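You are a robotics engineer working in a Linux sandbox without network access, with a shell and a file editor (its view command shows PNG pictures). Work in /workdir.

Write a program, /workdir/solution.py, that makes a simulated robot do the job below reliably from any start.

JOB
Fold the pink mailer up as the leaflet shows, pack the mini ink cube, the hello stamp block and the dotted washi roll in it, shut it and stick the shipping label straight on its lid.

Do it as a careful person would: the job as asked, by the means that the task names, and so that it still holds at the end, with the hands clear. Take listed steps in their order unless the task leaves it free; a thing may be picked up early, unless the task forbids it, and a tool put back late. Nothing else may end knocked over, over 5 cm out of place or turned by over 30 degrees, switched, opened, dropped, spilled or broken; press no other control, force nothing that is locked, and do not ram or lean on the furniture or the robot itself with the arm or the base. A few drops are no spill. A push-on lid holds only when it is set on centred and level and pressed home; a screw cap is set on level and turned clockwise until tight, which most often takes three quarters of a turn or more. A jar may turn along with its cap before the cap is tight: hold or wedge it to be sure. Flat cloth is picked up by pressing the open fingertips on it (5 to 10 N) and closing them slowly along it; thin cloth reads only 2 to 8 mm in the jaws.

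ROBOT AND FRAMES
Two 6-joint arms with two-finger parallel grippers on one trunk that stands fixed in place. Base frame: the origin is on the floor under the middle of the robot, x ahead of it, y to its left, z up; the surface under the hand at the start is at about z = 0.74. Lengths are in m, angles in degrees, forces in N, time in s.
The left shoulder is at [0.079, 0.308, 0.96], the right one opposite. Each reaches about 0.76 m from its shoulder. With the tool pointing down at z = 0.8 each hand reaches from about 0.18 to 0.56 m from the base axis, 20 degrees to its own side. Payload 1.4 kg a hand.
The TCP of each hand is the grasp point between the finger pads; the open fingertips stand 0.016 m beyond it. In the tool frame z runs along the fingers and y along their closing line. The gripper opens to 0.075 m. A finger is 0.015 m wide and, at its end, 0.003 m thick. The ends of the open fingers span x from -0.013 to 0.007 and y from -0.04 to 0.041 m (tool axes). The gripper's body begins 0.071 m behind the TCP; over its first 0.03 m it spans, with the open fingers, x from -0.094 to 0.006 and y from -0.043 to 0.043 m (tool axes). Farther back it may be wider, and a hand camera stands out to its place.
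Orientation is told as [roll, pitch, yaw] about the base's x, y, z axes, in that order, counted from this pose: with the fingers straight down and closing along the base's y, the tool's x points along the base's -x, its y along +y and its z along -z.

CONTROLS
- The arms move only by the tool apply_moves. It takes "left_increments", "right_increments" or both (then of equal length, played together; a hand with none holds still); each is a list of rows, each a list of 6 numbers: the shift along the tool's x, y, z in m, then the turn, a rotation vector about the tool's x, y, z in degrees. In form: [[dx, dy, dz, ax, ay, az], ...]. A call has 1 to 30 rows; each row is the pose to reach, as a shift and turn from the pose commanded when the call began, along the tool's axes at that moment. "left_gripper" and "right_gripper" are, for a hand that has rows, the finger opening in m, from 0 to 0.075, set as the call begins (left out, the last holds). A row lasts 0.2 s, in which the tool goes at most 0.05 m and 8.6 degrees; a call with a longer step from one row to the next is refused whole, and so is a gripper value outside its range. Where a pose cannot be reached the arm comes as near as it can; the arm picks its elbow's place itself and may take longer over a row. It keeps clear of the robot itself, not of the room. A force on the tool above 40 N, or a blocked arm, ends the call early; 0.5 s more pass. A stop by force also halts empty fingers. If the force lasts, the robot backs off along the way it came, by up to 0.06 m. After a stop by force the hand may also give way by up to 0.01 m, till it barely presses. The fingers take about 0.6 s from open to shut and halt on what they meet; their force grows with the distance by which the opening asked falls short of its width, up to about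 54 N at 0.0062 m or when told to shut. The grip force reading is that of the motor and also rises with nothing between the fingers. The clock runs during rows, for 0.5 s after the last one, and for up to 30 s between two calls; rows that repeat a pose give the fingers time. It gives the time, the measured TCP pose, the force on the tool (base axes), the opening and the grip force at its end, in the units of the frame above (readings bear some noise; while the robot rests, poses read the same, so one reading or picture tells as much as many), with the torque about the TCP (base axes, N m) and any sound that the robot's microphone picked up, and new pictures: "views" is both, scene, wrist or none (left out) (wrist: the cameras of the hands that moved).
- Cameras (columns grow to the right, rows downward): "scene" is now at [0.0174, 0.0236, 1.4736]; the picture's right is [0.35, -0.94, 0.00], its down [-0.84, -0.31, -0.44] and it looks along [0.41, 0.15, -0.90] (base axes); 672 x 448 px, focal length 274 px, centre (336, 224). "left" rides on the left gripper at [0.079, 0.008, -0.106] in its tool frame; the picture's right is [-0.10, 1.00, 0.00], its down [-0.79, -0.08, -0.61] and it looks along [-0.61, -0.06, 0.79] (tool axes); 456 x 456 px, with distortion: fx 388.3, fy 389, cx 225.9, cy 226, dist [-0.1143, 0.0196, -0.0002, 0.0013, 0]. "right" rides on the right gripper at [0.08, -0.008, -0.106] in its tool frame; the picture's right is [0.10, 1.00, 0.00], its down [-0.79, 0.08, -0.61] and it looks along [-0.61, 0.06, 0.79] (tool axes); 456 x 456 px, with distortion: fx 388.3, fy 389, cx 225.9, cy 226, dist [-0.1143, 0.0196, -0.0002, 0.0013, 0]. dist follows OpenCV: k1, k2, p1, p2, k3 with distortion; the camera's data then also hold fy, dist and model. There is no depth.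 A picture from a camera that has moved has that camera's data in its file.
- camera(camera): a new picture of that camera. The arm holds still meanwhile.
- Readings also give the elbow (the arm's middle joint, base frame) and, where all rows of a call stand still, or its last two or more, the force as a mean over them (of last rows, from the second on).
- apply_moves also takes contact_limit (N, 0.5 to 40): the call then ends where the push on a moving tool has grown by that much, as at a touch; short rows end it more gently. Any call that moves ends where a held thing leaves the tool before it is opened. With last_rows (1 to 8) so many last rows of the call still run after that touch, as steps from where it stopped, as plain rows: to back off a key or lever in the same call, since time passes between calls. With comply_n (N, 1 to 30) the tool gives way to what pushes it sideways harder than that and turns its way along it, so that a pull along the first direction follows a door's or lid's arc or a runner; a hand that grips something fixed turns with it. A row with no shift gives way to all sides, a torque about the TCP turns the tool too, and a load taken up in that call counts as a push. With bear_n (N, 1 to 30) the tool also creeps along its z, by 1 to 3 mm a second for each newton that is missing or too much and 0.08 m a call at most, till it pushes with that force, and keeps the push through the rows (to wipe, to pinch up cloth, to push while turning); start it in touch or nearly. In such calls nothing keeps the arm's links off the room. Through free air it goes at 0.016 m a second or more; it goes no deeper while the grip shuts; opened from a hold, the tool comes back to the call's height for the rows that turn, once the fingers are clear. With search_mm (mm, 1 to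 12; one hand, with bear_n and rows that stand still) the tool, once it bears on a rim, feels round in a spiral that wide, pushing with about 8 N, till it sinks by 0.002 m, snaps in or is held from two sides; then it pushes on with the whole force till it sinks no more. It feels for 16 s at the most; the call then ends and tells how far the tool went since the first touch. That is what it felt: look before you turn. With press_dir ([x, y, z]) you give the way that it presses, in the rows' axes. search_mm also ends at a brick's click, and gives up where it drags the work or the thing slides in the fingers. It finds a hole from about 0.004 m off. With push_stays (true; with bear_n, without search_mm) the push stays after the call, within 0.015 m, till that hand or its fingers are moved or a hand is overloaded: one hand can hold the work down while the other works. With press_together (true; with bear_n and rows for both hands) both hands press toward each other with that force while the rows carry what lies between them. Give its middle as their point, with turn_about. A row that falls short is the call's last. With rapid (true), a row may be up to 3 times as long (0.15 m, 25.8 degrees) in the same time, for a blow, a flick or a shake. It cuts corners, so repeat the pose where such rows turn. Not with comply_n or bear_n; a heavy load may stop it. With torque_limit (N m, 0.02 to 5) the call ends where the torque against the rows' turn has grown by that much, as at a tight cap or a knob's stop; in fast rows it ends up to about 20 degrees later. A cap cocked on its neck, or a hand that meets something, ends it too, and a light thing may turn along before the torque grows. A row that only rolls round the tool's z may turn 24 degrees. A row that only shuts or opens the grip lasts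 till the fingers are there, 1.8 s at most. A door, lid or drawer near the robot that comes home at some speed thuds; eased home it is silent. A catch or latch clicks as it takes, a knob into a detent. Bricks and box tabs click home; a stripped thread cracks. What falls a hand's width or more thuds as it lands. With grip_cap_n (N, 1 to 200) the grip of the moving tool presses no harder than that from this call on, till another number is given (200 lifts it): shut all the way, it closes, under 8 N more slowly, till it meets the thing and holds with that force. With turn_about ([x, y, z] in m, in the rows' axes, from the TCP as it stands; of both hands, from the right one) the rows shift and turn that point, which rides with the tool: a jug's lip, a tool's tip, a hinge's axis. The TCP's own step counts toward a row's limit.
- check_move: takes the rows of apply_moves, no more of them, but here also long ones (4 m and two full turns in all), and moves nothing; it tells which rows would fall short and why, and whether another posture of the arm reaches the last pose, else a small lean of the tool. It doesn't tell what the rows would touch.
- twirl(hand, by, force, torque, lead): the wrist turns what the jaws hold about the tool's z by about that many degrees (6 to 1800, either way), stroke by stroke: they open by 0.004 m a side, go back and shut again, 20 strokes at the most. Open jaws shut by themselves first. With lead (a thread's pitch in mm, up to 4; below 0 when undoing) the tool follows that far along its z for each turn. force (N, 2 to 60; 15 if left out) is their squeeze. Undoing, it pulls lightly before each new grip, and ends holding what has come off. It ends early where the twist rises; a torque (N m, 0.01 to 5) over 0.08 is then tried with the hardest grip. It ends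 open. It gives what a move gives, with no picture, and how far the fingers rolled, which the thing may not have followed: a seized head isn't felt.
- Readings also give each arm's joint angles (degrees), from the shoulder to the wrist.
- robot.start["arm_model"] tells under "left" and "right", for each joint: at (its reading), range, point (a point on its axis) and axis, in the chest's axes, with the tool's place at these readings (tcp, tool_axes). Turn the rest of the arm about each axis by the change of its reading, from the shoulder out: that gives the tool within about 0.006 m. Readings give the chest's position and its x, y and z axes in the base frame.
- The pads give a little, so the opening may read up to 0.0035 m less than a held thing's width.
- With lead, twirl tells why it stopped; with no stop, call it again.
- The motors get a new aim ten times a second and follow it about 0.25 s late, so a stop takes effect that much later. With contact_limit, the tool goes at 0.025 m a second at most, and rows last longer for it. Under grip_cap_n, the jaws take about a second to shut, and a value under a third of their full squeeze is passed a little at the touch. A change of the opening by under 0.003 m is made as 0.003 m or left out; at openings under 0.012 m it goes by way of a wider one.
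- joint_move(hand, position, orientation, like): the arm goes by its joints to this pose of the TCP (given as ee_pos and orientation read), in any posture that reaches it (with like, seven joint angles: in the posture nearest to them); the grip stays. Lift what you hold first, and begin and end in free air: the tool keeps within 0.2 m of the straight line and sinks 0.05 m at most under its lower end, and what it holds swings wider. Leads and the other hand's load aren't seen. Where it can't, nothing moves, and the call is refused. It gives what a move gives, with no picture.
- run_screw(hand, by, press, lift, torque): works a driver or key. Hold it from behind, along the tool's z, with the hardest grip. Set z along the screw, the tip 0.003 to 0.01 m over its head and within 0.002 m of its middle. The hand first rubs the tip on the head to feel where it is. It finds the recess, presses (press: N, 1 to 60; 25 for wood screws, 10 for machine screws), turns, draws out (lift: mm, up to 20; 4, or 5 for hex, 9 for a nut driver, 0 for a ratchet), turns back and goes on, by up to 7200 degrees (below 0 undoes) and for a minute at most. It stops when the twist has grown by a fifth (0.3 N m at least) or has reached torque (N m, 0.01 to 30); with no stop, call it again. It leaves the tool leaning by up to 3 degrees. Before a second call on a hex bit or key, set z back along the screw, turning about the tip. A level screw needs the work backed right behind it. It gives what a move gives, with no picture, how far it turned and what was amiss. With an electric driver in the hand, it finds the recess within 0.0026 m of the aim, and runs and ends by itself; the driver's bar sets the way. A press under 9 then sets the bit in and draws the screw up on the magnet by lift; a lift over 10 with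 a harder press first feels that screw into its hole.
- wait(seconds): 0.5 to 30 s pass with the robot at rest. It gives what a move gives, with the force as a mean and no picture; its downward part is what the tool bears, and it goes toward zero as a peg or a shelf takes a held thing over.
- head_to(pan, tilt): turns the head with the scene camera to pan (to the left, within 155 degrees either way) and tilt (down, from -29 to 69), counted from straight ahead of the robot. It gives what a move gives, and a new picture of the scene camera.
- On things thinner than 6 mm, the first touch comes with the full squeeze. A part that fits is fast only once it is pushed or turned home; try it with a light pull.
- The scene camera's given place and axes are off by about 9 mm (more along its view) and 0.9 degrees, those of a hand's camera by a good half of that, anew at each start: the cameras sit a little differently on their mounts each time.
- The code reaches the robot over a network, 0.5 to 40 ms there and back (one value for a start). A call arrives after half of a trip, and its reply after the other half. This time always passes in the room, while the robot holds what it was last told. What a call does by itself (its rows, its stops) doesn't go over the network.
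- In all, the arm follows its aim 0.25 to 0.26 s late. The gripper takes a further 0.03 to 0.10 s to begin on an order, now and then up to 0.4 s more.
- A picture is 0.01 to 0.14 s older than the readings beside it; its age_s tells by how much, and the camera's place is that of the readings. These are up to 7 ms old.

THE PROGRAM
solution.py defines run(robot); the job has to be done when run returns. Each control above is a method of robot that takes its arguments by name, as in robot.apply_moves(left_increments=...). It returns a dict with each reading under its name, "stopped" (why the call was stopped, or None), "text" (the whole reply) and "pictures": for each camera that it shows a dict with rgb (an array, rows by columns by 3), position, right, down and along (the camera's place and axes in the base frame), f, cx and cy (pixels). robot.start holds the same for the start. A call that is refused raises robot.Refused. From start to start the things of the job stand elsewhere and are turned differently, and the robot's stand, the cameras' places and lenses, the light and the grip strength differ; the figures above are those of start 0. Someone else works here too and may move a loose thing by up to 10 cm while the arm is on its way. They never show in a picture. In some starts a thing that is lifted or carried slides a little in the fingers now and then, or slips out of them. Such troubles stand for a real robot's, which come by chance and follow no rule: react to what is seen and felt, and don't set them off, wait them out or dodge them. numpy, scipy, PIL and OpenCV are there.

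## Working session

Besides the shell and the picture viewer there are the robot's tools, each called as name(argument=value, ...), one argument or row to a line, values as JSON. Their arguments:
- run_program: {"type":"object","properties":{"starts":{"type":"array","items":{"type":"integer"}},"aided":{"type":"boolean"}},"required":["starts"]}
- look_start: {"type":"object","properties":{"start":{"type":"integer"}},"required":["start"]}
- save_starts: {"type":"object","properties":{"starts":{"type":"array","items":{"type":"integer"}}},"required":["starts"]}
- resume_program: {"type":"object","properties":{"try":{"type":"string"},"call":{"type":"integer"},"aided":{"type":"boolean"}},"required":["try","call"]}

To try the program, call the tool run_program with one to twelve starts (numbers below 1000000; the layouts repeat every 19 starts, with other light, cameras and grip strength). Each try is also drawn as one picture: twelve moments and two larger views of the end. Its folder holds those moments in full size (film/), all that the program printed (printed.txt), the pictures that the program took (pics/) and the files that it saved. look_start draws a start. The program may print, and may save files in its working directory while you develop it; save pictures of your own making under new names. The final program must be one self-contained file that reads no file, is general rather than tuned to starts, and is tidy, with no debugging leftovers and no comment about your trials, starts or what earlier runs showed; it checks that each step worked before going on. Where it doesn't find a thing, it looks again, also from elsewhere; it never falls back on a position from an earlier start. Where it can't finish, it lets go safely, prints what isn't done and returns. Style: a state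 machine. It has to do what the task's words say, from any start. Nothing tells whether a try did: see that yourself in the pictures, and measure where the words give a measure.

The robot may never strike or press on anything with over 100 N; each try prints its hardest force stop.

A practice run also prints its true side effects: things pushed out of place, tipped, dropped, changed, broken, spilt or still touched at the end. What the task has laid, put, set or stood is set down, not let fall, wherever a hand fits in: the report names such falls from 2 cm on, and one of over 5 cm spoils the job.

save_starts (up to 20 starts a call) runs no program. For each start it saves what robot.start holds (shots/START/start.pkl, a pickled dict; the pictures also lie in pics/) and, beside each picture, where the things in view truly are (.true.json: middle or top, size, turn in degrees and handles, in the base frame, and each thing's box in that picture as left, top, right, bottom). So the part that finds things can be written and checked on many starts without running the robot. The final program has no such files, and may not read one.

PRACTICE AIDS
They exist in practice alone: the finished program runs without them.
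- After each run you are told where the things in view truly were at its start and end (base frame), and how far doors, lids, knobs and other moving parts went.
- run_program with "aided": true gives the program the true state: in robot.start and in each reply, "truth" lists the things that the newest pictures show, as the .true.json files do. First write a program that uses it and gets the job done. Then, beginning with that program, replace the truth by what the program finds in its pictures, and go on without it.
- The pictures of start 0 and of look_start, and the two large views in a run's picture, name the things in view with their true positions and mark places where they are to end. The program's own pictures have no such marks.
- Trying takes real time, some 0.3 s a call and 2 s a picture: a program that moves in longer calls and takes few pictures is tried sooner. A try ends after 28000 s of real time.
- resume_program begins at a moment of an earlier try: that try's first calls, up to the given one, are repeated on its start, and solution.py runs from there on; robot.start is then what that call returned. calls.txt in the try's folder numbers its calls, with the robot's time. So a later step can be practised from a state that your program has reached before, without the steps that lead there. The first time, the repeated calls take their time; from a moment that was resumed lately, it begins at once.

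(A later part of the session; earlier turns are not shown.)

```bash
cd /workdir && sed -n 330,771p src/60_job.py
```

```text
def at_feeder(label, style, ahead, up):
    return label.pose @ label_grip(vec(*ahead * polar(style[1]), label.height + up) - 21 * EX, *style)


def labelling_hand(room):
    return "left" if room.label.pose[1, 3] > room.tracker.box[1, 3] else "right"


def label_style(room, box):
    """A camera side and a heading with which the label can be both taken and laid, or None."""
    hand = labelling_hand(room)
    far_across = SIDE[hand] * box[1, 3] < -60  # the wrist then has to keep away from the other shoulder
    for heading, side in itertools.product((0, -10, 10, -20) if far_across else (10, 0, 20, 30, -10, -20), (1, -1)):
        style = side * SIDE[hand], heading * side * SIDE[hand]
        poses = [at_feeder(room.label, style, -19, 20), at_feeder(room.label, style, -11, 4),
                 box @ laying(style, 53, 25), box @ laying(style, 10, 4, 20)]
        if room.allows(hand, poses, 10, room.fixed, 6):
            return style
    return None


# ---------------------------------------------------------------------------------------------
# The state machine. Each state does one step, checks it and names the next state.

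BEARINGS = (  # of a hand's camera: its side of the hand, the hand's lean, which way it leans, the camera's distance
    (180, -15, 180, 260), (100, 0, 0, 225), (60, 25, 130, 215), (150, 25, 110, 225),
    (200, 30, 90, 215), (235, 5, 90, 205), (170, -5, 180, 195), (90, 22, 90, 235))


class Job:
    TRIES, VISITS = 6, 24  # how often a state may fail in a row, and how often it may be entered
    PARTS = {"pack": "folding the mailer up", "wing": "packing it", "take_label": "shutting it",
             "done": "sticking the label on"}  # each is complete once that state is reached

    def __init__(self, robot):
        self.robot, self.tracker = robot, Tracker()
        self.body = Body(robot, self.tracker)
        self.room = Room(self.body)
        self.hands = {name: Hand(name, self.room) for name in HANDS}
        self.worker, self.helper = self.hands.values()
        self.state, self.failures, self.history = "survey", 0, []
        self.style = None

    @property
    def mishaps(self):
        return Trouble, ValueError, self.robot.Refused

    def swap_roles(self):
        self.worker, self.helper = self.helper, self.worker

    def varied(self, *choices):
        """The choice for this try."""
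        return choices[self.failures % len(choices)]

    def crease(self, name):
        """Creases that exist twice are meant on the worker's side."""
        name = name.replace("_", " ")
        return name if name in CREASES else f"{self.worker.name} {name}"

    def angle(self, name):
        return self.tracker.angles[self.crease(name)]

    def measure(self, **bent):
        """Looks at the creases just worked, given with their likely angles."""
        self.room.look(bent={self.crease(name): angle for name, angle in bent.items()})

    def confirm(self, least, **bent):
        """Makes sure that the last of these creases stays bent. If it seems not to, it is also looked at from afar."""
        *_, name = bent
        self.measure(**bent)
        if self.angle(name) < least:
            self.worker.stand_by()
            self.measure(**bent)
        require(self.angle(name) >= least, f"the {self.crease(name)} fold does not hold")

    def park(self):
        for hand in self.hands.values():
            hand.park()

    # -- getting ready

    def survey(self):
        room, tracker = self.room, self.tracker
        self.body.note(self.robot.head_to(pan=self.varied(0, -25, 25), tilt=64))
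        room.find_mat()
        self.body.swing(room.parked)
        view = room.find_mat()
        tracker.find_box(view, plan_of(room.mat), 240, 180)
        tracker.loosen(30, 3)
        tracker.update([view])
        require(tracker.agreement() > 0.6, "the mailer is not in sight")
        for thing in (room.label, *room.items):
            if not room.sees(thing, view):
                room.search(thing)
            room.furnish()
        return "calibrate"

    def calibrate(self):
        """Learns the arms' and the cameras' errors by looking at the blank's corners from many sides."""
        room, tracker = self.room, self.tracker
        corners = [(x, s * y, 0) for x, y in ((-100, 85), (-54, 120), (54, 120), (104, 90), (200, 72)) for s in (1, -1)]
        self.park()
        for hand in HANDS:
            handy = vec(330, tracker.box[1, 3] + 100 * SIDE[hand], 0)
            targets = sorted(place(tracker.box, corners), key=lambda corner: norm(corner - handy))
            sights = (room.vantage(hand, place(tracker.box, (x, 0, 0)), *bearing)
                      for x in (20, 75) for bearing in BEARINGS[::-1])
            views = list(itertools.islice(filter(None, sights), 2))
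            for count, (*bearing, distance) in enumerate(BEARINGS, self.failures):
                sights = (room.vantage(hand, target, *bearing, distance + farther)
                          for farther in (0, 50) for target in [targets[count % 3]] + targets)
                views += itertools.islice(filter(None, sights), 1)
            require(len(views) >= 6, f"the {hand} camera cannot get near the mailer")
            tips = find_fingertips(views)
            require(tips is not None, f"the {hand} camera does not show its fingertips")
            tracker.fit_fingertips(views[0], tips)
            tracker.update(views, (60, 40, 25, 12, 7, 4, 3))
            require(tracker.agreement() > 0.63, f"the {hand} camera's pictures do not agree")
            room.park(hand)
        room.look([])
        view = room.find_mat()
        for thing in (room.label, *room.items):
            room.sees(thing, view)
        room.furnish()
        return "make_room"

    def make_room(self):
        """Clears the place for folding. An item that will not be moved is left for the card to push aside."""
        room = self.room
        box = work_place(room, {})
        blocking = sorted((item for item in room.items if in_the_way(item, item.pose[:3, 3], box)),
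                          key=lambda item: -norm(item.pose[:3, 3] - box[:3, 3]))
        if blocking and self.failures < 5:
            item = blocking[self.failures // 2 % len(blocking)]
            room.search(item)
            put_aside(room, item, box, for_folding=True)
            return "make_room"
        if self.worker.name != leading_hand(room):
            self.swap_roles()
        return "square_up"

    def square_up(self):
        for attempt in range(4):
            goal = work_place(self.room, self.tracker.angles, 18 + 6 * attempt + 24 * self.failures)
            if max(apart(goal, self.tracker.box)) < 1:
                return "stand_ear" if "raise_lid" in self.history else "raise_lid"
            self.park()
            drag(self.room, goal)
            self.park()
            self.room.look([])
        raise Trouble("the mailer does not come to lie square")

    # -- folding the tray

    def raise_lid(self):
        hold_floor_middle(self.helper)
        if self.angle("back") < 10:
            pry_lid(self.worker, self.varied(4.7, 4, 5.5, 3.5))
            self.measure(back=17)
        swing_lid(self.worker, 78)
        self.confirm(22, back=33)
        return "square_up"

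    def stand_ear(self):
        hold_floor(self.helper)
        if self.angle("front ear") < 12:
            pry_front_ear(self.worker, self.varied(5, 6, 4.5, 7))
            self.confirm(12, front_ear=30)
        stand_front_ear(self.worker)
        self.confirm(68, front_ear=88)
        return "lift_front"

    def lift_front(self):
        hold_floor(self.helper)
        lift_front_wall(self.worker)
        self.confirm(24, front=38)
        return "stand_back"

    def stand_back(self):
        self.worker.stand_by()
        hold_side_flap(self.helper)
        harder = min(self.failures, 3) if self.angle("back") > 60 else 0
        bend_back_wall_over(self.worker, 149 + harder, 9 + harder)
        self.confirm(80 - self.failures, back=88)
        return "first_back_ear"

    def first_back_ear(self):
        hold_side_flap(self.helper)
        tuck_back_ear(self.worker, 157)
        self.confirm(TUCKED, back=75, back_ear=92)
        if self.angle("back") < 85:
            swing_lid(self.worker, 97)
            self.measure(back=88)
        return "stand_front"

    def stand_front(self):
        hold_side_wall(self.worker)
        raise_front_wall(self.helper)
        self.tracker.expect("front", 89, 1.5)
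        return "side_wall"

    def side_wall(self):
        hand = self.worker
        hold_front_wall(self.helper)
        if hand.angle("top") < 12:
            curl_side_flap(hand, self.varied(5, 6, 4.5, 7))
            self.confirm(12, top=28)
        raise_side_wall(hand)
        hand.expect(SPRUNG_SIDE)
        roll_side_wall(hand)
        click_side_wall(hand)
        if self.body.clicked:
            hand.expect(LOCKED_SIDE)
        self.confirm(80, outer=hand.angle("outer"))
        self.tracker.lock({f"{hand.name} {crease}": angle for crease, angle in LOCKED_SIDE.items()})
        self.tracker.lock({"front": 89.5, "back": 89.5})
        return "seat_wall"

    def seat_wall(self):
        """Presses the tab right into its slot. Once it has clicked, it holds even without that."""
        if self.failures < 3 or not self.body.clicked:
            press_side_wall(self.worker)
        return "pack" if self.helper.angle("outer") > 80 else "change_sides"

    def change_sides(self):
        self.helper.stand_by()
        self.swap_roles()
        return "other_ears"

    def other_ears(self):
        hold_front_wall(self.helper)
        if self.angle("back ear") < TUCKED:
            tuck_back_ear(self.worker, self.varied(147, 150, 153))
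            self.confirm(TUCKED, back_ear=92)
        if self.angle("front ear") < TUCKED:
            tuck_front_ear(self.worker, self.varied(154, 157, 160))
            self.confirm(TUCKED, front_ear=92)
        return "side_wall"

    # -- packing

    def pack(self):
        room = self.room
        self.park()
        view = room.look([])[0]
        for item in room.items:
            if not room.sees(item, view) and not is_packed(item, self.tracker.box):
                room.search(item)
        loose = [item for item in room.items if not is_packed(item, self.tracker.box)]
        if not loose:
            return "wing"
        item, box = loose[0], self.tracker.box
        hand = hand_beside(box, item.pose[:3, 3])
        grasp = packing_grasp(room, hand, item, item.pose, box, room.obstacles(hand, item))
        if not grasp:
            put_aside(room, item, box, for_folding=False)
            return "pack"
        off_grasp = pick(room, hand, item, grasp)
        carry(room, shifted(self.body.goal(hand), 20 * EZ), *way_into_box(box, hand, item)[:2])
        room.look([hand])
        carry(room, *(pose @ off_grasp for pose in way_into_box(self.tracker.box, hand, item)[2:]), speed=50)
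        put_down(room, self.tracker.box[:3, :3] @ (-8, 0, 75))
        item.pose = self.tracker.box @ item.berth
        return "pack"

    # -- shutting

    def wing(self):
        self.worker.stand_by()
        hold_front_wall(self.helper)
        fold_wing(self.worker)
        self.confirm(78, wing=91)
        if self.helper.angle("wing") > 70:
            return "tuck_flap"
        self.swap_roles()
        return "wing"

    def tuck_flap(self):
        hold_front_wall(self.helper)
        fold_tuck_flap(self.worker)
        self.confirm(30, flap=45)
        return "make_elbow_room"

    def make_elbow_room(self):
        """Slides the mailer, while its front wall can still be held, to where the label can be laid on it."""
        away = vec(8, *vec(-4, -3) * SIDE[labelling_hand(self.room)])
        places = [lying(*plan_of(self.tracker.box) + steps * away) for steps in range(-1, 10)]
        fit = list(itertools.islice((box for box in places if label_style(self.room, box)), 3))
        if fit and fit[0] is not places[0]:
            self.worker.park()
            hold_front_wall(self.helper)
            slide_tray(self.helper, fit[-1])
            require(apart(self.tracker.box, fit[-1])[0] < 15, "the mailer did not come along")
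        return "shut"

    def look_at_lid(self):
        self.worker.stand_by()
        self.tracker.expect("flap", 89, 1)
        self.measure(lid=91)
        if self.angle("lid") < FLAP_INSIDE:
            self.tracker.expect("flap", 50, 3)

    def shut(self):
        hand = self.worker
        if self.failures:
            self.look_at_lid()
        hold_wall_top(self.helper)
        if self.angle("lid") > FLAP_INSIDE:
            hand.approach(on_lid(55), 52)
        else:
            if self.angle("lid") > 33:
                open_lid(hand)
                self.measure(lid=20)
            steer_lid(hand, self.varied(1, 2, 2.6, 1.6, 2.2, 2.8))
        press_lid(hand)
        self.look_at_lid()
        require(self.angle("lid") > 86, "the lid does not stay shut")
        self.tracker.lock({"back": 91, "lid": 91, "flap": 89, "left wing": 90, "right wing": 90})
        return "take_label"

    # -- labelling

    def take_label(self):
        room, body, label, name = self.room, self.body, self.room.label, labelling_hand(self.room)
        self.worker, self.helper = self.hands[name], self.hands[OTHER[name]]
        self.worker.let_go()
        self.helper.stand_by()
        self.style = label_style(room, self.tracker.box)
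        require(self.style, "the label is out of reach")
        pose = functools.partial(at_feeder, label, self.style)
        room.travel(name, pose(-37, 62), 30)
        require(room.sees(label, body.view(name)), "the label is not on its feeder")
        body.move(name, pose(-19, 20), pose(-11, 0))
        body.settle(name)
        body.move(name, pose(2, -1), pose(2, 6), speed=20)
        body.move(name, pose(0, 3), gap=16)
        body.move(name, pose(-2, 2), gap=0, grip_cap_n=15)
        body.grip(name, 0)
        body.move(name, pose(1, 15), pose(11, 35), pose(16, 55), pose(11, 80), speed=30)
        body.swing({name: self.tracker.box @ laying(self.style, 53, 50)}, speed=80)
        require(not room.sees(label, body.view("scene")), "the label has stayed on its feeder")
        return "lay_label"

    def lay_label(self):
        body, name, style = self.body, self.worker.name, self.style
        for up in (16, 5):
            self.room.look()
            body.move(name, self.tracker.box @ laying(style, 53, up), speed=40)
            body.settle(name)
        body.move(name, *(self.tracker.box @ laying(style, slope) for slope in (48, 35, 20, 10)), speed=30)
        return "leave_label"

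    def leave_label(self):
        """The label sticks to the lower finger, so it is held down while that is drawn away.
        If the wrist has found no room behind it, the hand steepens as it goes."""
        body, name, steeper = self.body, self.worker.name, self.varied(0, 12, 18)

        def pose(back, up=0):
            return tipped(self.tracker.box @ laying(self.style, 10, up, back, 10), steeper * back / 52 * EY)

        if apart(body.pose(name), pose(52))[0] > 20:
            opened, *way = pose(0), *map(self.worker.off_the_base, (pose(22, -2), pose(52)))
            hold_label(self.helper)
            if body.gap(name) < 5:
                body.move(name, opened, gap=10)
            body.move(name, *way, speed=20)
        require(apart(body.pose(name), pose(52))[0] < 20, "the label does not come off the finger")
        body.arms[name].in_step = False
        return "press_label"

    def press_label(self):
        hand = self.worker

        def pose(x, y, up):
            return stance((LABEL_PLACE + (x, y, up)) * (1, SIDE[hand.name], 1), 180, (18, 90))

        self.helper.stand_by()
        hand.approach(pose(31, 0, 25))
        for x, y in itertools.product(np.linspace(32, -32, 6), (0, 17, -17)):
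            hand.stroke([pose(x, y, up) for up in (8, 0, 0, 0, 0, 11)], np.outer((0, -1, -7, -7, 0, 0), EZ))
        hand.by(0, 0, 40)
        return "finish"

    def finish(self):
        self.park()
        view, wanted = self.room.look([])[0], self.tracker.box @ frame(LABEL_PLACE)
        pink = redness(view.colours(0.8))

        def contrast(plans):
            inner, outer = (place(wanted, spread_out(self.room.label.outline(grow, -2), plans)) for grow in (-2.5, 2.5))
            return np.tanh(20 * (view.read(pink, outer) - view.read(pink, inner))).mean(axis=1)

        plan = best_plan(contrast, np.zeros(3), 24, 1.5, 15, 1)
        require(contrast(plan[None])[0] > 0.4, "the label is not on the lid")
        require(norm(plan[:2]) < 14 and abs(plan[2]) < 7, "the label is not straight in its place")
        return "done"

    def done(self):
        print("The mailer is folded, packed, shut and labelled.")

    # -- when a step fails

    def recover(self):
        """Frees the hands. A front wall that nothing else holds up yet is kept for the next try."""
        if self.room.load:
            put_back(self.room)
        if self.state not in ("lay_label", "leave_label"):
            self.worker.back_off()
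        if self.state in ("raise_lid", "stand_back"):
            self.worker.stand_by()
            self.measure(back=self.angle("back"))
        if self.state == "side_wall" and self.helper.holds == "pinch":
            pinch_wall(self.helper)
        else:
            self.helper.back_off()

    def give_up(self):
        for action in (self.recover, self.worker.back_off, self.helper.back_off, self.park):
            with contextlib.suppress(*self.mishaps):
                action()
        print("Not done:", ", ".join(part for state, part in self.PARTS.items() if state not in self.history))

    def step(self):
        self.history.append(self.state)
        try:
            require(self.history.count(self.state) <= self.VISITS, "this is getting nowhere")
            if self.failures:
                self.recover()
            self.state, self.failures = getattr(self, self.state)(), 0
            self.room.keep_from_base(0)
        except self.mishaps as trouble:
            print(f"{self.state}: {trouble}")
            self.room.keep_from_base(self.room.shyness + 7 * ("robot's body" in str(trouble)))
            self.failures += 1
            if self.failures == self.TRIES:
                self.state, self.failures = "give_up", 0


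def run(robot):
    job = Job(robot)
    while job.state:
        job.step()
```

```bash
cd /workdir/dev && (UNTIL=raise_lid ./py dry.py 18 9 10 11 15 16 17 2 0 1 > ../tmp/d1.txt 2>&1 &) ; UNTIL=raise_lid ./py dry.py 3 4 5 6 7 8 12 13 14 > ../tmp/d2.txt 2>&1; sleep 20; cat ../tmp/d1.txt ../tmp/d2.txt | cut -c1-400
```

```text
18 tan[589 356 0 ] purple[409 380 120 ] teal[ 489 356 -180 ] drag[390 104 0 ] |  4s
9 tan[ 614 270 -180 ] teal[393 362 0 ] drag[358 12 0 ] |  2s
10 purple[ 293 -463 -75 ] tan[ 233 -522 45 ] teal[ 228 -415 90 ] drag[338 -96 -9 ] |  8s
11 teal[395 294 45 ] tan[494 266 0 ] drag[346 16 -0 ] |  3s
15 tan[ 410 263 -180 ] purple[489 226 -15 ] drag[346 -16 -0 ] |  3s
16 purple[520 283 -75 ] teal[401 323 90 ] drag[358 44 -0 ] |  3s
17 drag[338 80 0 ] |  1s
2 purple[399 353 135 ] tan[ 537 464 -180 ] drag[346 84 0 ] | make_room/put_aside l-plate 9 3s
0 tan[ 492 371 -180 ] drag[354 116 0 ] |  2s
1 teal[592 305 90 ] |  1s
3 drag[290 68 0 ] | square_up/drag l-plate 7 1s
4 tan[400 379 0 ] drag[342 100 0 ] |  2s
5 purple[411 222 135 ] teal[491 234 0 ] drag[334 -20 0 ] |  3s
6 purple[540 279 -15 ] drag[346 32 0 ] |  2s
7 teal[506 280 90 ] tan[406 282 0 ] purple[487 353 -45 ] drag[302 28 -0 ] | square_up/drag> l-plate 9, square_up/drag l-plate 3 14s
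8 purple[ 516 236 -180 ] drag[338 -8 0 ] |  2s
12 teal[ 391 395 -180 ] purple[511 357 -30 ] drag[358 116 -0 ] |  3s
13 purple[392 261 75 ] drag[294 20 0 ] |  9s
14 tan[ 484 270 -180 ] teal[583 256 0 ] drag[358 8 -0 ] |  3s
```

```bash
cd /workdir/dev && cat > stress.py <<'E'
"""stress.py SEED0 N [big]: make_room and pack on perturbed layouts, ideal arms"""
import sys,os,io,contextlib,copy,time
import dry as D, lib, numpy as np
from lib import *
import builtins
os.environ['UNTIL']='raise_lid'
seed0,n=int(sys.argv[1]),int(sys.argv[2]); big='big' in sys.argv
lays=[int(x) for x in os.environ.get('LAYS',','.join(map(str,range(19)))).split(',')]
for s in range(seed0,seed0+n):
    rng=np.random.default_rng(s); lay=lays[s%len(lays)]; L=copy.deepcopy(D.LAY[lay])
    for k in L: L[k]=tuple(np.array(L[k])+rng.normal(0,1,3)*(3,3,1.2))
    names=list(THINGS.values()) if False else [lib.THINGS[t] for t in ('purple','teal','tan')]
    if big:
        k=names[rng.integers(3)]
        mat=lying(*L['green project mat']) if 'green project mat' in L else lying(*L['shipping label'])@frame((-17,315,0))
        card=card_points(folded(lying(*L['pink mailer']),{}))
        for _ in range(200):
            d=rng.uniform(30,100)*polar(rng.uniform(0,360)); p=vec(L[k][0]+d[0],L[k][1]+d[1],0)
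            if norm(card-p).min()>35 and all(norm(p[:2]-L[o][:2])>65 for o in names if o!=k) and (np.abs(place(inverse(mat),p)[:2])<np.array(MAT)-25).all() and norm(p[:2]-L['shipping label'][:2])>120 and p[0]>190:
                L[k]=(p[0],p[1],L[k][2]+rng.uniform(-25,25)); break
    D.LAY[100]=L; t0=time.time()
    buf=io.StringIO()
    with contextlib.redirect_stdout(buf): job=D.dry(100)
    first=buf.getvalue().strip(); D.OUT.clear(); fails=0
    while job.state in('make_room','square_up'):
        job.step()
    left=[t.tint for t in job.room.items if in_the_way(t,t.pose[:3,3],job.tracker.box)]
    tr=job.tracker
    if job.state=='raise_lid':
        for h in HANDS: tr.lock({f"{h} {c}":a for c,a in LOCKED_SIDE.items()}); tr.lock({f'{h} front ear':92,f'{h} back ear':92})
        tr.lock({'front':89.5,'back':89.5}); job.state='pack'
        while job.state=='pack': job.step()
    bad=job.state!='wing' or '!!' in first or D.OUT or left
    builtins.print(s,lay,'BAD' if job.state!='wing' else 'meh' if bad else 'ok',job.history.count('make_room'),job.history.count('pack'),'%.0fs'%(time.time()-t0),*((left,first[4:200],sorted(set(D.OUT)),{k[:6]:tuple(int(x) for x in L[k]) for k in names}) if bad else ()),flush=True)
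E
(LAYS=18,18,9,10,11,15,16,2,7,12 timeout 500 ./py stress.py 0 60 > ../tmp/s1.txt 2>&1 &) ; timeout 500 ./py stress.py 1000 57 big > ../tmp/s2.txt 2>&1; grep -c ' ok ' ../tmp/s1.txt ../tmp/s2.txt; grep -hv ' ok ' ../tmp/s1.txt ../tmp/s2.txt | cut -c1-420
```

```text
../tmp/s1.txt:13
../tmp/s2.txt:12
3 10 BAD 4 30 73s [] purple[ 292 -470 -75 ] tan[ 232 -529 0 ] teal[ 220 -429 -45 ] drag[ 346 -104 -9 ] |  6s ['!! pack: this is getting nowhere'] {'dotted': (545, -204, 10), 'mini i': (365, 54, -55), 'hello ': (500, -19, 157)}
8 7 BAD 4 30 198s [] teal[497 283 90 ] tan[397 286 0 ] purple[479 356 -75 ] drag[310 36 -0 ] |  14s ['!! pack: this is getting nowhere'] {'dotted': (486, 122, 15), 'mini i': (495, 235, -179), 'hello ': (344, 232, 89)}
13 10 BAD 4 30 131s [] purple[ 291 -457 -75 ] tan[ 233 -517 45 ] teal[ 217 -418 -45 ] drag[330 -88 -9 ] |  7s ['!! pack: this is getting nowhere'] {'dotted': (537, -203, 10), 'mini i': (367, 59, -54), 'hello ': (512, -18, 158)}
16 16 BAD 3 0 6s [] purple[522 283 -75 ] teal[404 324 90 ] !! square_up: the left hand cannot reach [482 33 9 ] | square_up/drag> l-room 2 2s ['!! square_up: the left hand cannot reach [482.  33.   9.]'] {'dotted': (520, 264, 14), 'mini i': (254, 233, 130), 'hello ': (446, 403, -170)}
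1001 13 BAD 3 30 180s [] teal[397 325 -90 ] purple[456 264 75 ] drag[298 24 -0 ] |  9s ['!! pack: this is getting nowhere'] {'dotted': (370, 250, 170), 'mini i': (303, 267, 74), 'hello ': (264, 371, 178)}
1010 3 BAD 1 30 168s [] drag[294 68 0 ] | square_up/drag> l-plate 10, square_up/drag l-plate 3 1s ['!! pack: this is getting nowhere'] {'dotted': (476, 324, 40), 'mini i': (485, 398, -28), 'hello ': (344, 417, 76)}
```

```bash
cd /workdir/dev && pkill -f stress.py; diff ../old/src_123/60_job.py ../src/60_job.py | head -120; sed -n 1,248p ../src/50_motion.py
```

```text
96a97,98
>         if body.joints_for(hand, aim @ hook())[1] < 2:
>             break
128c130
<         if all(room.allows(hand, [shifted(grasp, up * EZ)], gap, points, 8)
---
>         if all(room.allows(hand, [shifted(grasp, up * EZ)], gap, points, 8, from_base=8)
134c136
<     return room.allows(hand, in_steps({hand: stops}, 40, 20)[hand], 2 * item.half[1], points, 5)
---
>     return room.allows(hand, in_steps({hand: stops}, 40, 20)[hand], 2 * item.half[1], points, 5, from_base=11)
160,161c162
<     """Where on the mat an item could be left; the places that are near it and away from the robot come first."""
<     others = [thing for thing in room.items if thing is not item]
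---
>     """Where on the mat an item could be left. Roomy places that are near it and away from the robot come first."""
162a164,171
> 
>     def elbow_room(spot):
>         return min(norm(spot - thing.pose[:3, 3]) - item.radius - thing.radius
>                    for thing in room.items if thing is not item)
> 
>     def cost(spot):
>         return norm(spot - item.pose[:3, 3]) + 2 * max(0, 400 - spot[0]) + 12 * max(0, 24 - elbow_room(spot))
> 
165,167c174,175
<              and norm(card - spot).min() > item.radius + 15
<              and all(norm(spot - thing.pose[:3, 3]) > item.radius + thing.radius + 22 for thing in others)]
<     return sorted(spots, key=lambda spot: norm(spot - item.pose[:3, 3]) + 2 * max(0, 400 - spot[0]))[:120:3]
---
>              and norm(card - spot).min() > item.radius + 15 and elbow_room(spot) > 4]
>     return sorted(spots, key=cost)[:120:3]
448a457
>         """Clears the place for folding. An item that will not be moved is left for the card to push aside."""
451,455c460,466
<         for item in sorted(room.items, key=lambda item: -norm(item.pose[:3, 3] - box[:3, 3])):
<             if in_the_way(item, item.pose[:3, 3], box):
<                 room.search(item)
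<                 put_aside(room, item, box, for_folding=True)
<                 return "make_room"
---
>         blocking = sorted((item for item in room.items if in_the_way(item, item.pose[:3, 3], box)),
>                           key=lambda item: -norm(item.pose[:3, 3] - box[:3, 3]))
>         if blocking and self.failures < 5:
>             item = blocking[self.failures // 2 % len(blocking)]
>             room.search(item)
>             put_aside(room, item, box, for_folding=True)
>             return "make_room"
672,675c683,691
<         """The label sticks to the lower finger, so it is held down while that is drawn away."""
<         body, name, style, box = self.body, self.worker.name, self.style, self.tracker.box
<         away = box @ laying(style, 10, 0, 52, 10)
<         if apart(body.pose(name), away)[0] > 20:
---
>         """The label sticks to the lower finger, so it is held down while that is drawn away.
>         If the wrist has found no room behind it, the hand steepens as it goes."""
>         body, name, steeper = self.body, self.worker.name, self.varied(0, 12, 18)
> 
>         def pose(back, up=0):
>             return tipped(self.tracker.box @ laying(self.style, 10, up, back, 10), steeper * back / 52 * EY)
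> 
>         if apart(body.pose(name), pose(52))[0] > 20:
>             opened, *way = pose(0), *map(self.worker.off_the_base, (pose(22, -2), pose(52)))
678,680c694,696
<                 body.move(name, box @ laying(style, 10, gap=10), gap=10)
<             body.move(name, box @ laying(style, 10, -2, 22, 10), away, speed=20)
<         require(apart(body.pose(name), away)[0] < 20, "the label does not come off the finger")
---
>                 body.move(name, opened, gap=10)
>             body.move(name, *way, speed=20)
>         require(apart(body.pose(name), pose(52))[0] < 20, "the label does not come off the finger")
# ---------------------------------------------------------------------------------------------
# Moving the arms

JOINT_DRAG = vec(0.28, 0.68, 0.54, 0.36, 0.48, 0.38)  # degrees by which friction holds a joint back
JOINT_GIVE = np.degrees(1 / vec(80, 80, 80, 10, 10, 10))  # degrees per N m
ROW_TIME = 0.2


def in_steps(paths, shift, twist):
    """Splits the legs of equally long paths alike, so that no step is longer than given."""
    steps = {hand: [] for hand in paths}
    for leg in range(len(next(iter(paths.values()))) - 1):
        spans = np.array([apart(poses[leg], poses[leg + 1]) for poses in paths.values()])
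        count = max(1, int(np.ceil((spans / (shift, twist)).max() - 0.05)))
        for hand, poses in paths.items():
            steps[hand] += [blend(poses[leg], poses[leg + 1], (k + 1) / count) for k in range(count)]
    return steps


def shortfall(complaint, poses):
    """How much of a move was left out, in mm and degrees. A row that falls short is the last one played."""
    told = re.search(r"row (\d+).*short by ([\d.]+) m and ([\d.]+) degrees", complaint)
    if not told:
        return vec(np.inf, np.inf)
    rest = poses[int(told[1]) - 1:]
    return np.max([apart(rest[0], pose) for pose in rest], axis=0) + (1000 * float(told[2]), float(told[3]))


def tip_levers(hand, q):
    chain = Chain(hand, q)
    return chain.levers(chain.pose[:3, 3]) / 1000


def give_for(hand, q, push):
    """How far the joints are told to go beyond q for the sake of a push."""
    return tip_levers(hand, q) @ push * (JOINT_GIVE + JOINT_FLEX)


class Arm:
    """What one arm has been told."""

    def __init__(self, hand, reply):
        self.hand = hand
        self.goal = read_joints(reply, hand)
        self.command = read_pose(reply, hand)
        self.heading = np.zeros(6)
        self.trim = np.zeros(6)
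        self.push = np.zeros(3)
        self.in_step = False

    def give(self):
        return give_for(self.hand, self.goal, self.push)


class Body:
    """Moves the fingertips along true paths, allowing for the arms' errors, friction and give."""

    def __init__(self, robot, tracker):
        self.robot, self.tracker, self.reply = robot, tracker, robot.start
        self.arms = {hand: Arm(hand, self.reply) for hand in HANDS}
        self.greens = dict.fromkeys((*HANDS, "scene"), MAT_COLOUR)
        self.clicked = False

    # -- readings

    def note(self, reply):
        self.reply = reply
        self.clicked |= "click" in str(reply.get("heard"))

    def chain(self, hand, q):
        return true_chain(hand, q, self.tracker.errors(hand), self.arms[hand].heading[0])

    def torques(self, hand):
        arm = self.arms[hand]
        return (arm.goal + arm.give() - read_joints(self.reply, hand)) / JOINT_GIVE

    def force(self, hand):
        """What the fingertips exert, told from how far the soft joints are held back."""
        levers = tip_levers(hand, self.arms[hand].goal)
        return np.linalg.solve(levers.T * JOINT_GIVE @ levers, levers.T * JOINT_GIVE @ self.torques(hand))

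    def joints(self, hand):
        return read_joints(self.reply, hand) - JOINT_FLEX * self.torques(hand)

    def pose(self, hand):
        """Where the hand is."""
        return self.chain(hand, self.joints(hand)).pose

    def goal(self, hand):
        """Where the hand was last sent."""
        return true_chain(hand, self.arms[hand].goal, self.tracker.errors(hand)).pose

    def gap(self, hand):
        return 1000 * self.reply[hand + "_finger_gap"]

    def view(self, name):
        picture = self.robot.camera(camera=name)["pictures"][name]
        view = View(name, picture, {hand: self.joints(hand) for hand in HANDS},
                    {hand: self.arms[hand].heading[0] for hand in HANDS}, {hand: self.gap(hand) for hand in HANDS})
        self.greens[name] = view.balance(self.greens[name])
        self.tracker.aim(view)
        return view

    def joints_for(self, hand, pose):
        """The joint readings at which the hand truly has a pose, and their room to the limits.
        Where the wrist would be just past a limit, it stays inside and the hand leans a little instead."""
        asked, errors = pose, self.tracker.errors(hand)
        for _ in range(3):
            q, room = solve_arm(hand, asked)
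            asked = Chain(hand, q).pose @ inverse(true_chain(hand, q, errors).pose) @ pose
        q, room = solve_arm(hand, asked)
        wrist = np.clip(q[3:], *(JOINT_RANGE[3:] + (3, -3)).T)
        if not 0 < np.abs(wrist - q[3:]).max() < 24:
            return q, room
        q[3:] = wrist
        for _ in range(5):
            chain = true_chain(hand, q, errors)
            levers = np.radians(chain.levers(chain.pose[:3, 3])[:3])
            q[:3] += levers @ np.linalg.solve(levers.T @ levers + 0.1 * np.eye(3), (pose - chain.pose)[:3, 3])
        return solve_arm(hand, Chain(hand, q).pose)

    def reaching(self, hand, pose):
        q, room = self.joints_for(hand, pose)
        require(room >= 1, f"the {hand} hand cannot reach {pose[:3, 3].round()}")
        return q

    # -- commands

    def command_for(self, hand, q, push):
        """The pose to ask for, so that the joints come to q and the fingertips exert push."""
        arm = self.arms[hand]
        heading = np.clip(arm.heading + (q - arm.goal) / 0.06, -1, 1)
        arm.trim *= (1 - np.abs(heading - arm.heading) / 2) * np.exp(-np.abs(q - arm.goal) / 3)
        arm.goal, arm.heading, arm.push = q, heading, push
        lead = JOINT_DRAG * heading + arm.trim + arm.give()
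        lead[0] += JOINT_PLAY[0] * heading[0]
        return Chain(hand, q + lead).pose

    def hindrance(self, commands):
        """Why the last call fell well short of these poses, if it did."""
        for hand, complaint in re.findall(r"(left|right) hand out of reach[^:\n]*:? ?(.*)", self.reply["text"]):
            self.arms[hand].in_step = False
            if hand in commands and (shortfall(complaint, commands[hand][:30]) > (8, 6)).any():
                return f"{hand} hand out of reach: {complaint}"
        return None

    def send(self, commands, grips=None, **options):
        """Plays lists of commanded poses, one a row. Card that slides in the fingers only interrupts them, and so does
        one jolt to a hand that holds the mailer down, as from card that snaps into place."""
        to_tcp = frame(-TIP_BEYOND_TCP * EZ)
        holding = [hand for hand, arm in self.arms.items() if hand not in commands and norm(arm.push) > 10]
        excuses = 6 * ["left the tool"] + [f"({hand} hand): the force" for hand in holding]
        while len(next(iter(commands.values()))):
            commands = in_steps({hand: [self.arms[hand].command] + poses for hand, poses in commands.items()}, 46, 8)
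            arguments = dict(options)
            for hand, poses in commands.items():
                back = inverse(self.arms[hand].command @ to_tcp)
                steps = [back @ pose @ to_tcp for pose in poses[:30]]
                arguments[hand + "_increments"] = [[*(step[:3, 3] / 1000).tolist(), *rotvec_of(step[:3, :3]).tolist()]
                                                   for step in steps]
                if hand in (grips or {}):
                    arguments[hand + "_gripper"] = float(np.clip(grips[hand], 0, OPEN)) / 1000
            try:
                self.note(self.robot.apply_moves(**arguments))
                problem = self.reply["stopped"] or self.hindrance(commands)
            except self.robot.Refused as refusal:
                problem = str(refusal)
            excuse = problem and next((words for words in excuses if words in problem), None)
            if excuse:
                excuses.remove(excuse)
                done = int(re.search(r"row (\d+)", problem + " row 1").group(1)) - 1
                for hand, arm in self.arms.items():
                    commands.setdefault(hand, [arm.command] * len(poses))
                    arm.command = read_pose(self.reply, hand)
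            elif problem:
                for hand in HANDS if self.reply["stopped"] else commands:
                    self.arms[hand] = Arm(hand, self.reply)
                raise Trouble(f"a move was cut short ({problem})")
            else:
                done = 30
                for hand, poses in commands.items():
                    self.arms[hand].command = poses[:30][-1]
            commands = {hand: poses[done:] for hand, poses in commands.items()}

    def play(self, joint_paths, pushes=None, grips=None, **options):
        """Plays joint paths together; a hand's push changes evenly to its new value."""
        count = max(len(path) for path in joint_paths.values())
        commands = {}
        for hand, path in joint_paths.items():
            path = list(path) + [path[-1]] * (count - len(path))
            push = np.asarray((pushes or {}).get(hand, np.zeros(3)), float)
            if push.ndim == 1:
                old = self.arms[hand].push
                push = [old + (push - old) * min(1.0, (k + 1) / min(count, 2)) for k in range(count)]
            commands[hand] = [self.command_for(hand, q, push[min(k, len(push) - 1)]) for k, q in enumerate(path)]
        self.send(commands, grips, **options)

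    def move(self, hand, *poses, speed=60.0, push=(0, 0, 0), gap=None, **options):
        """Leads a hand straight through poses."""
        steps = in_steps({hand: [self.goal(hand), *poses]}, speed * ROW_TIME, min(6.0, speed / 8))[hand]
        self.play({hand: [self.reaching(hand, pose) for pose in steps]}, {hand: push},
                  None if gap is None else {hand: gap}, **options)

    def grip(self, hand, gap, **options):
        """Sets the fingers' opening and waits for them."""
        self.send({hand: [self.arms[hand].command] * 2}, {hand: gap}, **options)

    def settle(self, hand):
        """Trims the command until a free hand is where it was sent."""
        for _ in range(3):
            if apart(self.pose(hand), self.goal(hand))[0] <= 0.7:
                return
            arm = self.arms[hand]
            miss = arm.goal - read_joints(self.reply, hand)
            miss[0] += JOINT_PLAY[0] * arm.heading[0]
            turned_back = (miss * arm.heading < 0) & (np.abs(miss) > 0.08)
            arm.trim = np.where(turned_back, 0, arm.trim + miss)
            arm.heading = np.where(turned_back, np.sign(miss), arm.heading)
            self.play({hand: [arm.goal]})

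    def get_in_step(self, hand):
        """Makes the commanded pose known again by naming it outright. Needs free air."""
        pose = read_pose(self.reply, hand)
        position = (place(pose, -TIP_BEYOND_TCP * EZ) + MAT_HEIGHT * EZ) / 1000
        try:
            self.note(self.robot.joint_move(hand=hand, position=position.tolist(),
                                            orientation=list(self.reply[hand + "_orientation"]),
                                            like=self.reply[hand + "_joint angles"]))
        except self.robot.Refused:
            return
        self.arms[hand] = Arm(hand, self.reply)
        self.arms[hand].command, self.arms[hand].in_step = pose, True

    def swing(self, targets, grips=None, speed=130.0):
        """Takes free hands to poses by turning their joints evenly."""
        ends, count = {}, 1
        for hand, pose in targets.items():
            if not self.arms[hand].in_step:
                self.get_in_step(hand)
            ends[hand] = self.reaching(hand, pose)
            poses = [Chain(hand, q).pose for q in np.linspace(self.arms[hand].goal, ends[hand], 9)]
            spans = np.array([apart(a, b) for a, b in zip(poses, poses[1:])])
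            count = max(count, int(np.ceil(8 * (spans / (speed * ROW_TIME, 6.5)).max())))
        shares = np.r_[np.arange(1, count), count - 0.4, count - 0.1, count] / count
        self.play({hand: self.arms[hand].goal + np.outer(shares, q - self.arms[hand].goal) for hand, q in ends.items()},
                  grips=grips)
```

```bash
cd /workdir/dev && python3 - <<'E'
s=open('stress.py').read()
s=s.replace("        while job.state=='pack': job.step()\n","""        while job.state=='pack' and job.history.count('pack')<int(os.environ.get('MAXP',9)):
            if 'why' in sys.argv:
                job.park(); loose=[t for t in job.room.items if not is_packed(t,tr.box)]
                if loose:
                    t=loose[0]; room=job.room; h=hand_beside(tr.box,t.pose[:3,3]); pts=room.obstacles(h,t); g=list(grasps(room,h,t,t.pose,[t.lean],pts))
                    builtins.print(' ',t.tint,plan_of(t.pose).round(),h,'grasps',g[:6],'pg',packing_grasp(room,h,t,t.pose,tr.box,pts))
                    for gg in g[:1]:
                        st=in_steps({h:[shifted(t.pose@t.grasp(*gg),28*EZ),*way_into_box(tr.box,h,t)]},40,20)[h]; J=[room.body.joints_for(h,p) for p in st]
                        builtins.print('    spare',[round(j[1]) for j in J],'base',[round(clearance(h,Chain(h,j[0]),40,room.base)) for j in J],'room',[round(room.room_at(h,[j[0]],2*t.half[1],pts)) for j in J])
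            job.step()
""")
open('stress.py','w').write(s)
E
(for s in 3 8; do MAXP=5 LAYS=18,18,9,10,11,15,16,2,7,12 ./py stress.py $s 1 why; done > ../tmp/s1.txt 2>&1 &) ; for s in 1001 1010; do MAXP=5 ./py stress.py $s 1 big why; done > ../tmp/s2.txt 2>&1; sleep 15; cat ../tmp/s1.txt ../tmp/s2.txt | cut -c1-330
```

```text
  purple [ 292. -470.  -75.] right grasps [(75, 45), (120, 45), (15, 45), (0, 45), (345, 45), (330, 45)] pg (345, 45)
    spare [12, 7, 5, 5, 8, 13, 18, 23, 28, 34, 41, 40, 39, 38, 38] base [-1, -5, 1, 6, 12, 15, 16, 20, 23, 26, 30, 30, 30, 30, 30] room [-3, -6, 0, 5, 11, 14, 16, 13, 13, 13, 13, 11, 9, 9, 6]
  teal [ 220. -429.  -45.] right grasps [] pg None
  teal [ 397. -371.    0.] right grasps [(0, 26)] pg None
    spare [37, 31, 26, 22, 25, 29, 34, 40, 48, 56, 54, 52, 51, 51] base [30, 30, 22, 8, 6, 10, 14, 19, 23, 29, 19, 18, 22, 21] room [30, 30, 22, 8, 5, 9, 14, 14, 16, 16, 16, 11, 7, 6]
  teal [ 397. -371.    0.] right grasps [(0, 26)] pg None
    spare [37, 31, 26, 22, 25, 29, 34, 40, 48, 56, 54, 52, 51, 51] base [30, 30, 22, 8, 6, 10, 14, 19, 23, 29, 19, 18, 22, 21] room [30, 30, 22, 8, 5, 9, 14, 14, 16, 16, 16, 11, 7, 6]
  teal [ 397. -371.    0.] right grasps [(0, 26)] pg None
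    spare [37, 31, 26, 22, 25, 29, 34, 40, 48, 56, 54, 52, 51, 51] base [30, 30, 22, 8, 6, 10, 14, 19, 23, 29, 19, 18, 22, 21] room [30, 30, 22, 8, 5, 9, 14, 14, 16, 16, 16, 11, 7, 6]
3 10 BAD 4 5 20s [] purple[ 292 -470 -75 ] tan[ 232 -529 0 ] teal[ 220 -429 -45 ] drag[ 346 -104 -9 ] |  6s [] {'dotted': (545, -204, 10), 'mini i': (365, 54, -55), 'hello ': (500, -19, 157)}
  purple [479. 356. -75.] left grasps [(75, 45), (60, 45), (90, 45), (45, 45), (105, 45), (30, 45)] pg None
    spare [35, 28, 22, 17, 13, 11, 16, 22, 28, 36, 45, 44, 43, 42, 42] base [30, 30, 30, 30, 28, 10, 10, 11, 10, 10, 9, 11, 12, 10, 16] room [25, 11, 9, 11, 21, 8, 8, 10, 9, 9, 9, 11, 9, 9, 6]
  purple [479. 356. -75.] left grasps [(75, 45), (60, 45), (90, 45), (45, 45), (105, 45), (30, 45)] pg None
    spare [35, 28, 22, 17, 13, 11, 16, 22, 28, 36, 45, 44, 43, 42, 42] base [30, 30, 30, 30, 28, 10, 10, 11, 10, 10, 9, 11, 12, 10, 16] room [25, 11, 9, 11, 21, 8, 8, 10, 9, 9, 9, 11, 9, 9, 6]
  purple [479. 356. -75.] left grasps [(75, 45), (60, 45), (90, 45), (45, 45), (105, 45), (30, 45)] pg None
    spare [35, 28, 22, 17, 13, 11, 16, 22, 28, 36, 45, 44, 43, 42, 42] base [30, 30, 30, 30, 28, 10, 10, 11, 10, 10, 9, 11, 12, 10, 16] room [25, 11, 9, 11, 21, 8, 8, 10, 9, 9, 9, 11, 9, 9, 6]
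  purple [479. 356. -75.] left grasps [(75, 45), (60, 45), (90, 45), (45, 45), (105, 45), (30, 45)] pg None
    spare [35, 28, 22, 17, 13, 11, 16, 22, 28, 36, 45, 44, 43, 42, 42] base [30, 30, 30, 30, 28, 10, 10, 11, 10, 10, 9, 11, 12, 10, 16] room [25, 11, 9, 11, 21, 8, 8, 10, 9, 9, 9, 11, 9, 9, 6]
  purple [479. 356. -75.] left grasps [(75, 45), (60, 45), (90, 45), (45, 45), (105, 45), (30, 45)] pg None
    spare [35, 28, 22, 17, 13, 11, 16, 22, 28, 36, 45, 44, 43, 42, 42] base [30, 30, 30, 30, 28, 10, 10, 11, 10, 10, 9, 11, 12, 10, 16] room [25, 11, 9, 11, 21, 8, 8, 10, 9, 9, 9, 11, 9, 9, 6]
8 7 BAD 4 5 58s [] teal[497 283 90 ] tan[397 286 0 ] purple[479 356 -75 ] drag[310 36 -0 ] |  15s [] {'dotted': (486, 122, 15), 'mini i': (495, 235, -179), 'hello ': (344, 232, 89)}
  purple [456. 264.  75.] left grasps [(285, 45), (270, 45), (300, 45), (255, 45), (315, 45), (240, 45)] pg None
    spare [28, 21, 15, 10, 16, 22, 27, 33, 40, 47, 45, 44, 44, 44] base [30, 30, 26, 1, 1, 2, 2, 1, 1, 1, 3, 4, 1, 7] room [30, 30, 24, -1, -1, 1, 1, 1, 1, 1, 3, 4, 2, 6]
  purple [456. 264.  75.] left grasps [(285, 45), (270, 45), (300, 45), (255, 45), (315, 45), (240, 45)] pg None
    spare [28, 21, 15, 10, 16, 22, 27, 33, 40, 47, 45, 44, 44, 44] base [30, 30, 26, 1, 1, 2, 2, 1, 1, 1, 3, 4, 1, 7] room [30, 30, 24, -1, -1, 1, 1, 1, 1, 1, 3, 4, 2, 6]
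  purple [456. 264.  75.] left grasps [(285, 45), (270, 45), (300, 45), (255, 45), (315, 45), (240, 45)] pg None
    spare [28, 21, 15, 10, 16, 22, 27, 33, 40, 47, 45, 44, 44, 44] base [30, 30, 26, 1, 1, 2, 2, 1, 1, 1, 3, 4, 1, 7] room [30, 30, 24, -1, -1, 1, 1, 1, 1, 1, 3, 4, 2, 6]
  purple [456. 264.  75.] left grasps [(285, 45), (270, 45), (300, 45), (255, 45), (315, 45), (240, 45)] pg None
    spare [28, 21, 15, 10, 16, 22, 27, 33, 40, 47, 45, 44, 44, 44] base [30, 30, 26, 1, 1, 2, 2, 1, 1, 1, 3, 4, 1, 7] room [30, 30, 24, -1, -1, 1, 1, 1, 1, 1, 3, 4, 2, 6]
  purple [456. 264.  75.] left grasps [(285, 45), (270, 45), (300, 45), (255, 45), (315, 45), (240, 45)] pg None
    spare [28, 21, 15, 10, 16, 22, 27, 33, 40, 47, 45, 44, 44, 44] base [30, 30, 26, 1, 1, 2, 2, 1, 1, 1, 3, 4, 1, 7] room [30, 30, 24, -1, -1, 1, 1, 1, 1, 1, 3, 4, 2, 6]
1001 13 BAD 3 5 49s [] teal[397 325 -90 ] purple[456 264 75 ] drag[298 24 -0 ] |  9s [] {'dotted': (370, 250, 170), 'mini i': (303, 267, 74), 'hello ': (264, 371, 178)}
  purple [477. 324. -50.] left grasps [(45, 45), (60, 45), (30, 45), (75, 45), (90, 45), (0, 45)] pg None
    spare [32, 24, 16, 10, 4, 9, 15, 19, 25, 30, 37, 35, 34, 34, 34] base [30, 30, 30, 21, -3, -3, -2, -2, -2, -2, -2, 0, 0, -2, 5] room [30, 30, 30, 19, -5, -4, -3, -3, -3, -3, -2, 0, 1, -1, 5]
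  purple [485. 319. -45.] left grasps [(45, 45), (30, 45), (60, 45), (75, 45), (90, 45), (105, 45)] pg None
    spare [33, 25, 17, 10, 4, 9, 15, 19, 25, 30, 37, 35, 34, 34, 34] base [30, 30, 30, 22, -3, -3, -2, -2, -2, -2, -2, 0, 0, -2, 5] room [30, 30, 30, 20, -5, -4, -3, -3, -3, -3, -2, 0, 1, -1, 5]
  purple [485. 319. -45.] left grasps [(45, 45), (30, 45), (60, 45), (75, 45), (90, 45), (105, 45)] pg None
    spare [33, 25, 17, 10, 4, 9, 15, 19, 25, 30, 37, 35, 34, 34, 34] base [30, 30, 30, 22, -3, -3, -2, -2, -2, -2, -2, 0, 0, -2, 5] room [30, 30, 30, 20, -5, -4, -3, -3, -3, -3, -2, 0, 1, -1, 5]
  purple [485. 319. -45.] left grasps [(45, 45), (30, 45), (60, 45), (75, 45), (90, 45), (105, 45)] pg None
    spare [33, 25, 17, 10, 4, 9, 15, 19, 25, 30, 37, 35, 34, 34, 34] base [30, 30, 30, 22, -3, -3, -2, -2, -2, -2, -2, 0, 0, -2, 5] room [30, 30, 30, 20, -5, -4, -3, -3, -3, -3, -2, 0, 1, -1, 5]
  purple [485. 319. -45.] left grasps [(45, 45), (30, 45), (60, 45), (75, 45), (90, 45), (105, 45)] pg None
    spare [33, 25, 17, 10, 4, 9, 15, 19, 25, 30, 37, 35, 34, 34, 34] base [30, 30, 30, 22, -3, -3, -2, -2, -2, -2, -2, 0, 0, -2, 5] room [30, 30, 30, 20, -5, -4, -3, -3, -3, -3, -2, 0, 1, -1, 5]
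1010 3 BAD 1 5 39s [] drag[294 68 0 ] | square_up/drag> l-plate 10, square_up/drag l-plate 3 1s [] {'dotted': (476, 324, 40), 'mini i': (485, 398, -28), 'hello ': (344, 417, 76)}
```

```bash
cd /workdir/dev && python3 - <<'E'
s=open('stress.py').read()
s=s.replace("    if job.state=='raise_lid':\n","""    if job.state=='raise_lid':
        job.history.append('raise_lid'); tr.expect('back',33); job.state='square_up'
        while job.state=='square_up': job.step()
        left=[t.tint for t in job.room.items if in_the_way(t,t.pose[:3,3],job.tracker.box)]
    if job.state=='stand_ear':
        tr.put_box(*(plan_of(tr.box)+rng.normal(0,1,3)*(5,5,1.5)),1,1)
""")
s=s.replace("sorted(set(D.OUT)),","plan_of(tr.box).round(),sorted(set(D.OUT)),")
open('stress.py','w').write(s)
E
(LAYS=18,18,9,10,11,15,16,2,7,12 timeout 560 ./py stress.py 0 80 > ../tmp/s1.txt 2>&1 &) ; timeout 560 ./py stress.py 1000 76 big > ../tmp/s2.txt 2>&1; grep -c ' ok ' ../tmp/s1.txt ../tmp/s2.txt; grep -hv ' ok ' ../tmp/s1.txt ../tmp/s2.txt | cut -c1-380
```

```text
../tmp/s1.txt:52
../tmp/s2.txt:63
8 7 meh 4 4 21s ['tan'] teal[497 283 90 ] tan[397 286 0 ] purple[479 356 -75 ] drag[310 36 -0 ] |  15s [361.  32.   2.] [] {'dotted': (486, 122, 15), 'mini i': (495, 235, -179), 'hello ': (344, 232, 89)}
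16 16 BAD 3 0 6s [] purple[522 283 -75 ] teal[404 324 90 ] !! square_up: the left hand cannot reach [482 33 9 ] | square_up/drag> l-room 2 2s [ 435.   55. -115.] ['!! square_up: the left hand cannot reach [482.  33.   9.]'] {'dotted': (520, 264, 14), 'mini i': (254, 233, 130), 'hello ': (446, 403, -170)}
17 2 meh 3 4 7s ['purple'] purple[406 335 135 ] tan[ 404 419 -180 ] drag[334 92 0 ] | make_room/put_aside l-plate 10 3s [356.  99.   0.] [] {'dotted': (279, 324, -140), 'mini i': (494, 378, 74), 'hello ': (538, 195, -38)}
18 7 meh 4 4 19s ['purple'] teal[494 283 90 ] purple[414 271 -90 ] tan[414 355 0 ] drag[298 28 0 ] |  13s [361.  33.  -1.] [] {'dotted': (490, 117, 17), 'mini i': (493, 248, -177), 'hello ': (345, 231, 89)}
27 2 meh 3 4 8s ['purple'] purple[409 341 150 ] tan[ 407 425 -180 ] drag[338 84 0 ] |  3s [347.  84.   1.] [] {'dotted': (276, 329, -143), 'mini i': (494, 386, 73), 'hello ': (540, 201, -38)}
28 7 meh 4 4 20s ['purple'] teal[487 282 90 ] purple[407 281 -75 ] tan[406 365 0 ] drag[294 24 0 ] |  14s [354.  21.   1.] [] {'dotted': (480, 122, 15), 'mini i': (495, 242, -177), 'hello ': (346, 226, 88)}
38 7 meh 4 4 20s ['tan'] teal[502 279 90 ] tan[402 281 0 ] purple[483 352 -75 ] drag[302 28 -0 ] | square_up/drag l-plate 7 14s [356.  19.  -2.] [] {'dotted': (485, 123, 17), 'mini i': (499, 243, -177), 'hello ': (343, 232, 88)}
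56 16 BAD 3 0 6s [] purple[511 274 -75 ] teal[394 318 90 ] !! square_up: the left hand cannot reach [481 33 15 ] | square_up/drag> l-room 1 2s [ 434.   54. -114.] ['!! square_up: the left hand cannot reach [481.  33.  15.]'] {'dotted': (523, 265, 15), 'mini i': (253, 229, 132), 'hello ': (447, 411, -170)}
58 7 meh 4 4 17s ['tan'] teal[484 278 90 ] tan[385 292 0 ] purple[466 351 -75 ] drag[302 28 -0 ] | square_up/drag> l-plate 10, square_up/drag l-plate 5 12s [357.  23.   0.] [] {'dotted': (481, 119, 15), 'mini i': (492, 239, -179), 'hello ': (349, 230, 87)}
1012 5 meh 3 4 8s ['purple'] purple[411 233 135 ] teal[491 234 0 ] drag[334 -20 0 ] |  3s [352. -19.  -1.] [] {'dotted': (301, 227, -133), 'mini i': (488, 125, 50), 'hello ': (287, 307, 154)}
1014 7 meh 4 4 19s ['tan'] teal[504 281 90 ] tan[404 282 0 ] purple[485 353 -60 ] drag[306 28 -0 ] |  13s [354.  24.   1.] [] {'dotted': (478, 120, 17), 'mini i': (495, 242, -180), 'hello ': (415, 210, 90)}
1031 5 meh 3 4 8s ['purple'] purple[397 232 135 ] teal[497 234 0 ] drag[326 -24 0 ] |  3s [362. -21.  -2.] [] {'dotted': (303, 214, -132), 'mini i': (497, 134, 47), 'hello ': (311, 291, 155)}
1033 7 meh 4 4 20s ['tan'] teal[497 290 90 ] tan[397 294 0 ] purple[479 363 -75 ] drag[310 32 -0 ] | square_up/drag> l-plate 12, square_up/drag l-plate 6 14s [357.  33.   0.] [] {'dotted': (488, 120, 16), 'mini i': (496, 238, -179), 'hello ': (380, 219, 96)}
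1039 13 meh 1 4 8s ['purple'] drag[290 16 0 ] |  1s [353.  19.  -2.] [] {'dotted': (371, 256, 167), 'mini i': (353, 334, 63), 'hello ': (263, 374, 175)}
1052 7 meh 4 4 19s ['tan'] teal[495 282 90 ] tan[395 282 0 ] purple[476 354 -90 ] drag[294 28 -0 ] | square_up/drag> l-plate 9, square_up/drag l-plate 3 13s [357.  31.   1.] [] {'dotted': (476, 121, 16), 'mini i': (496, 241, -179), 'hello ': (371, 278, 79)}
1056 11 meh 3 4 8s ['tan'] tan[430 274 0 ] teal[413 359 -90 ] drag[342 24 -0 ] | make_room/put_aside> l-plate 9 3s [360.  22.   1.] [] {'dotted': (299, 304, 98), 'mini i': (221, 107, 68), 'hello ': (421, 185, 171)}
1058 13 meh 2 4 13s ['purple'] purple[406 262 75 ] drag[294 16 0 ] |  7s [352.  23.   1.] [] {'dotted': (368, 248, 168), 'mini i': (321, 314, 63), 'hello ': (267, 373, 178)}
```

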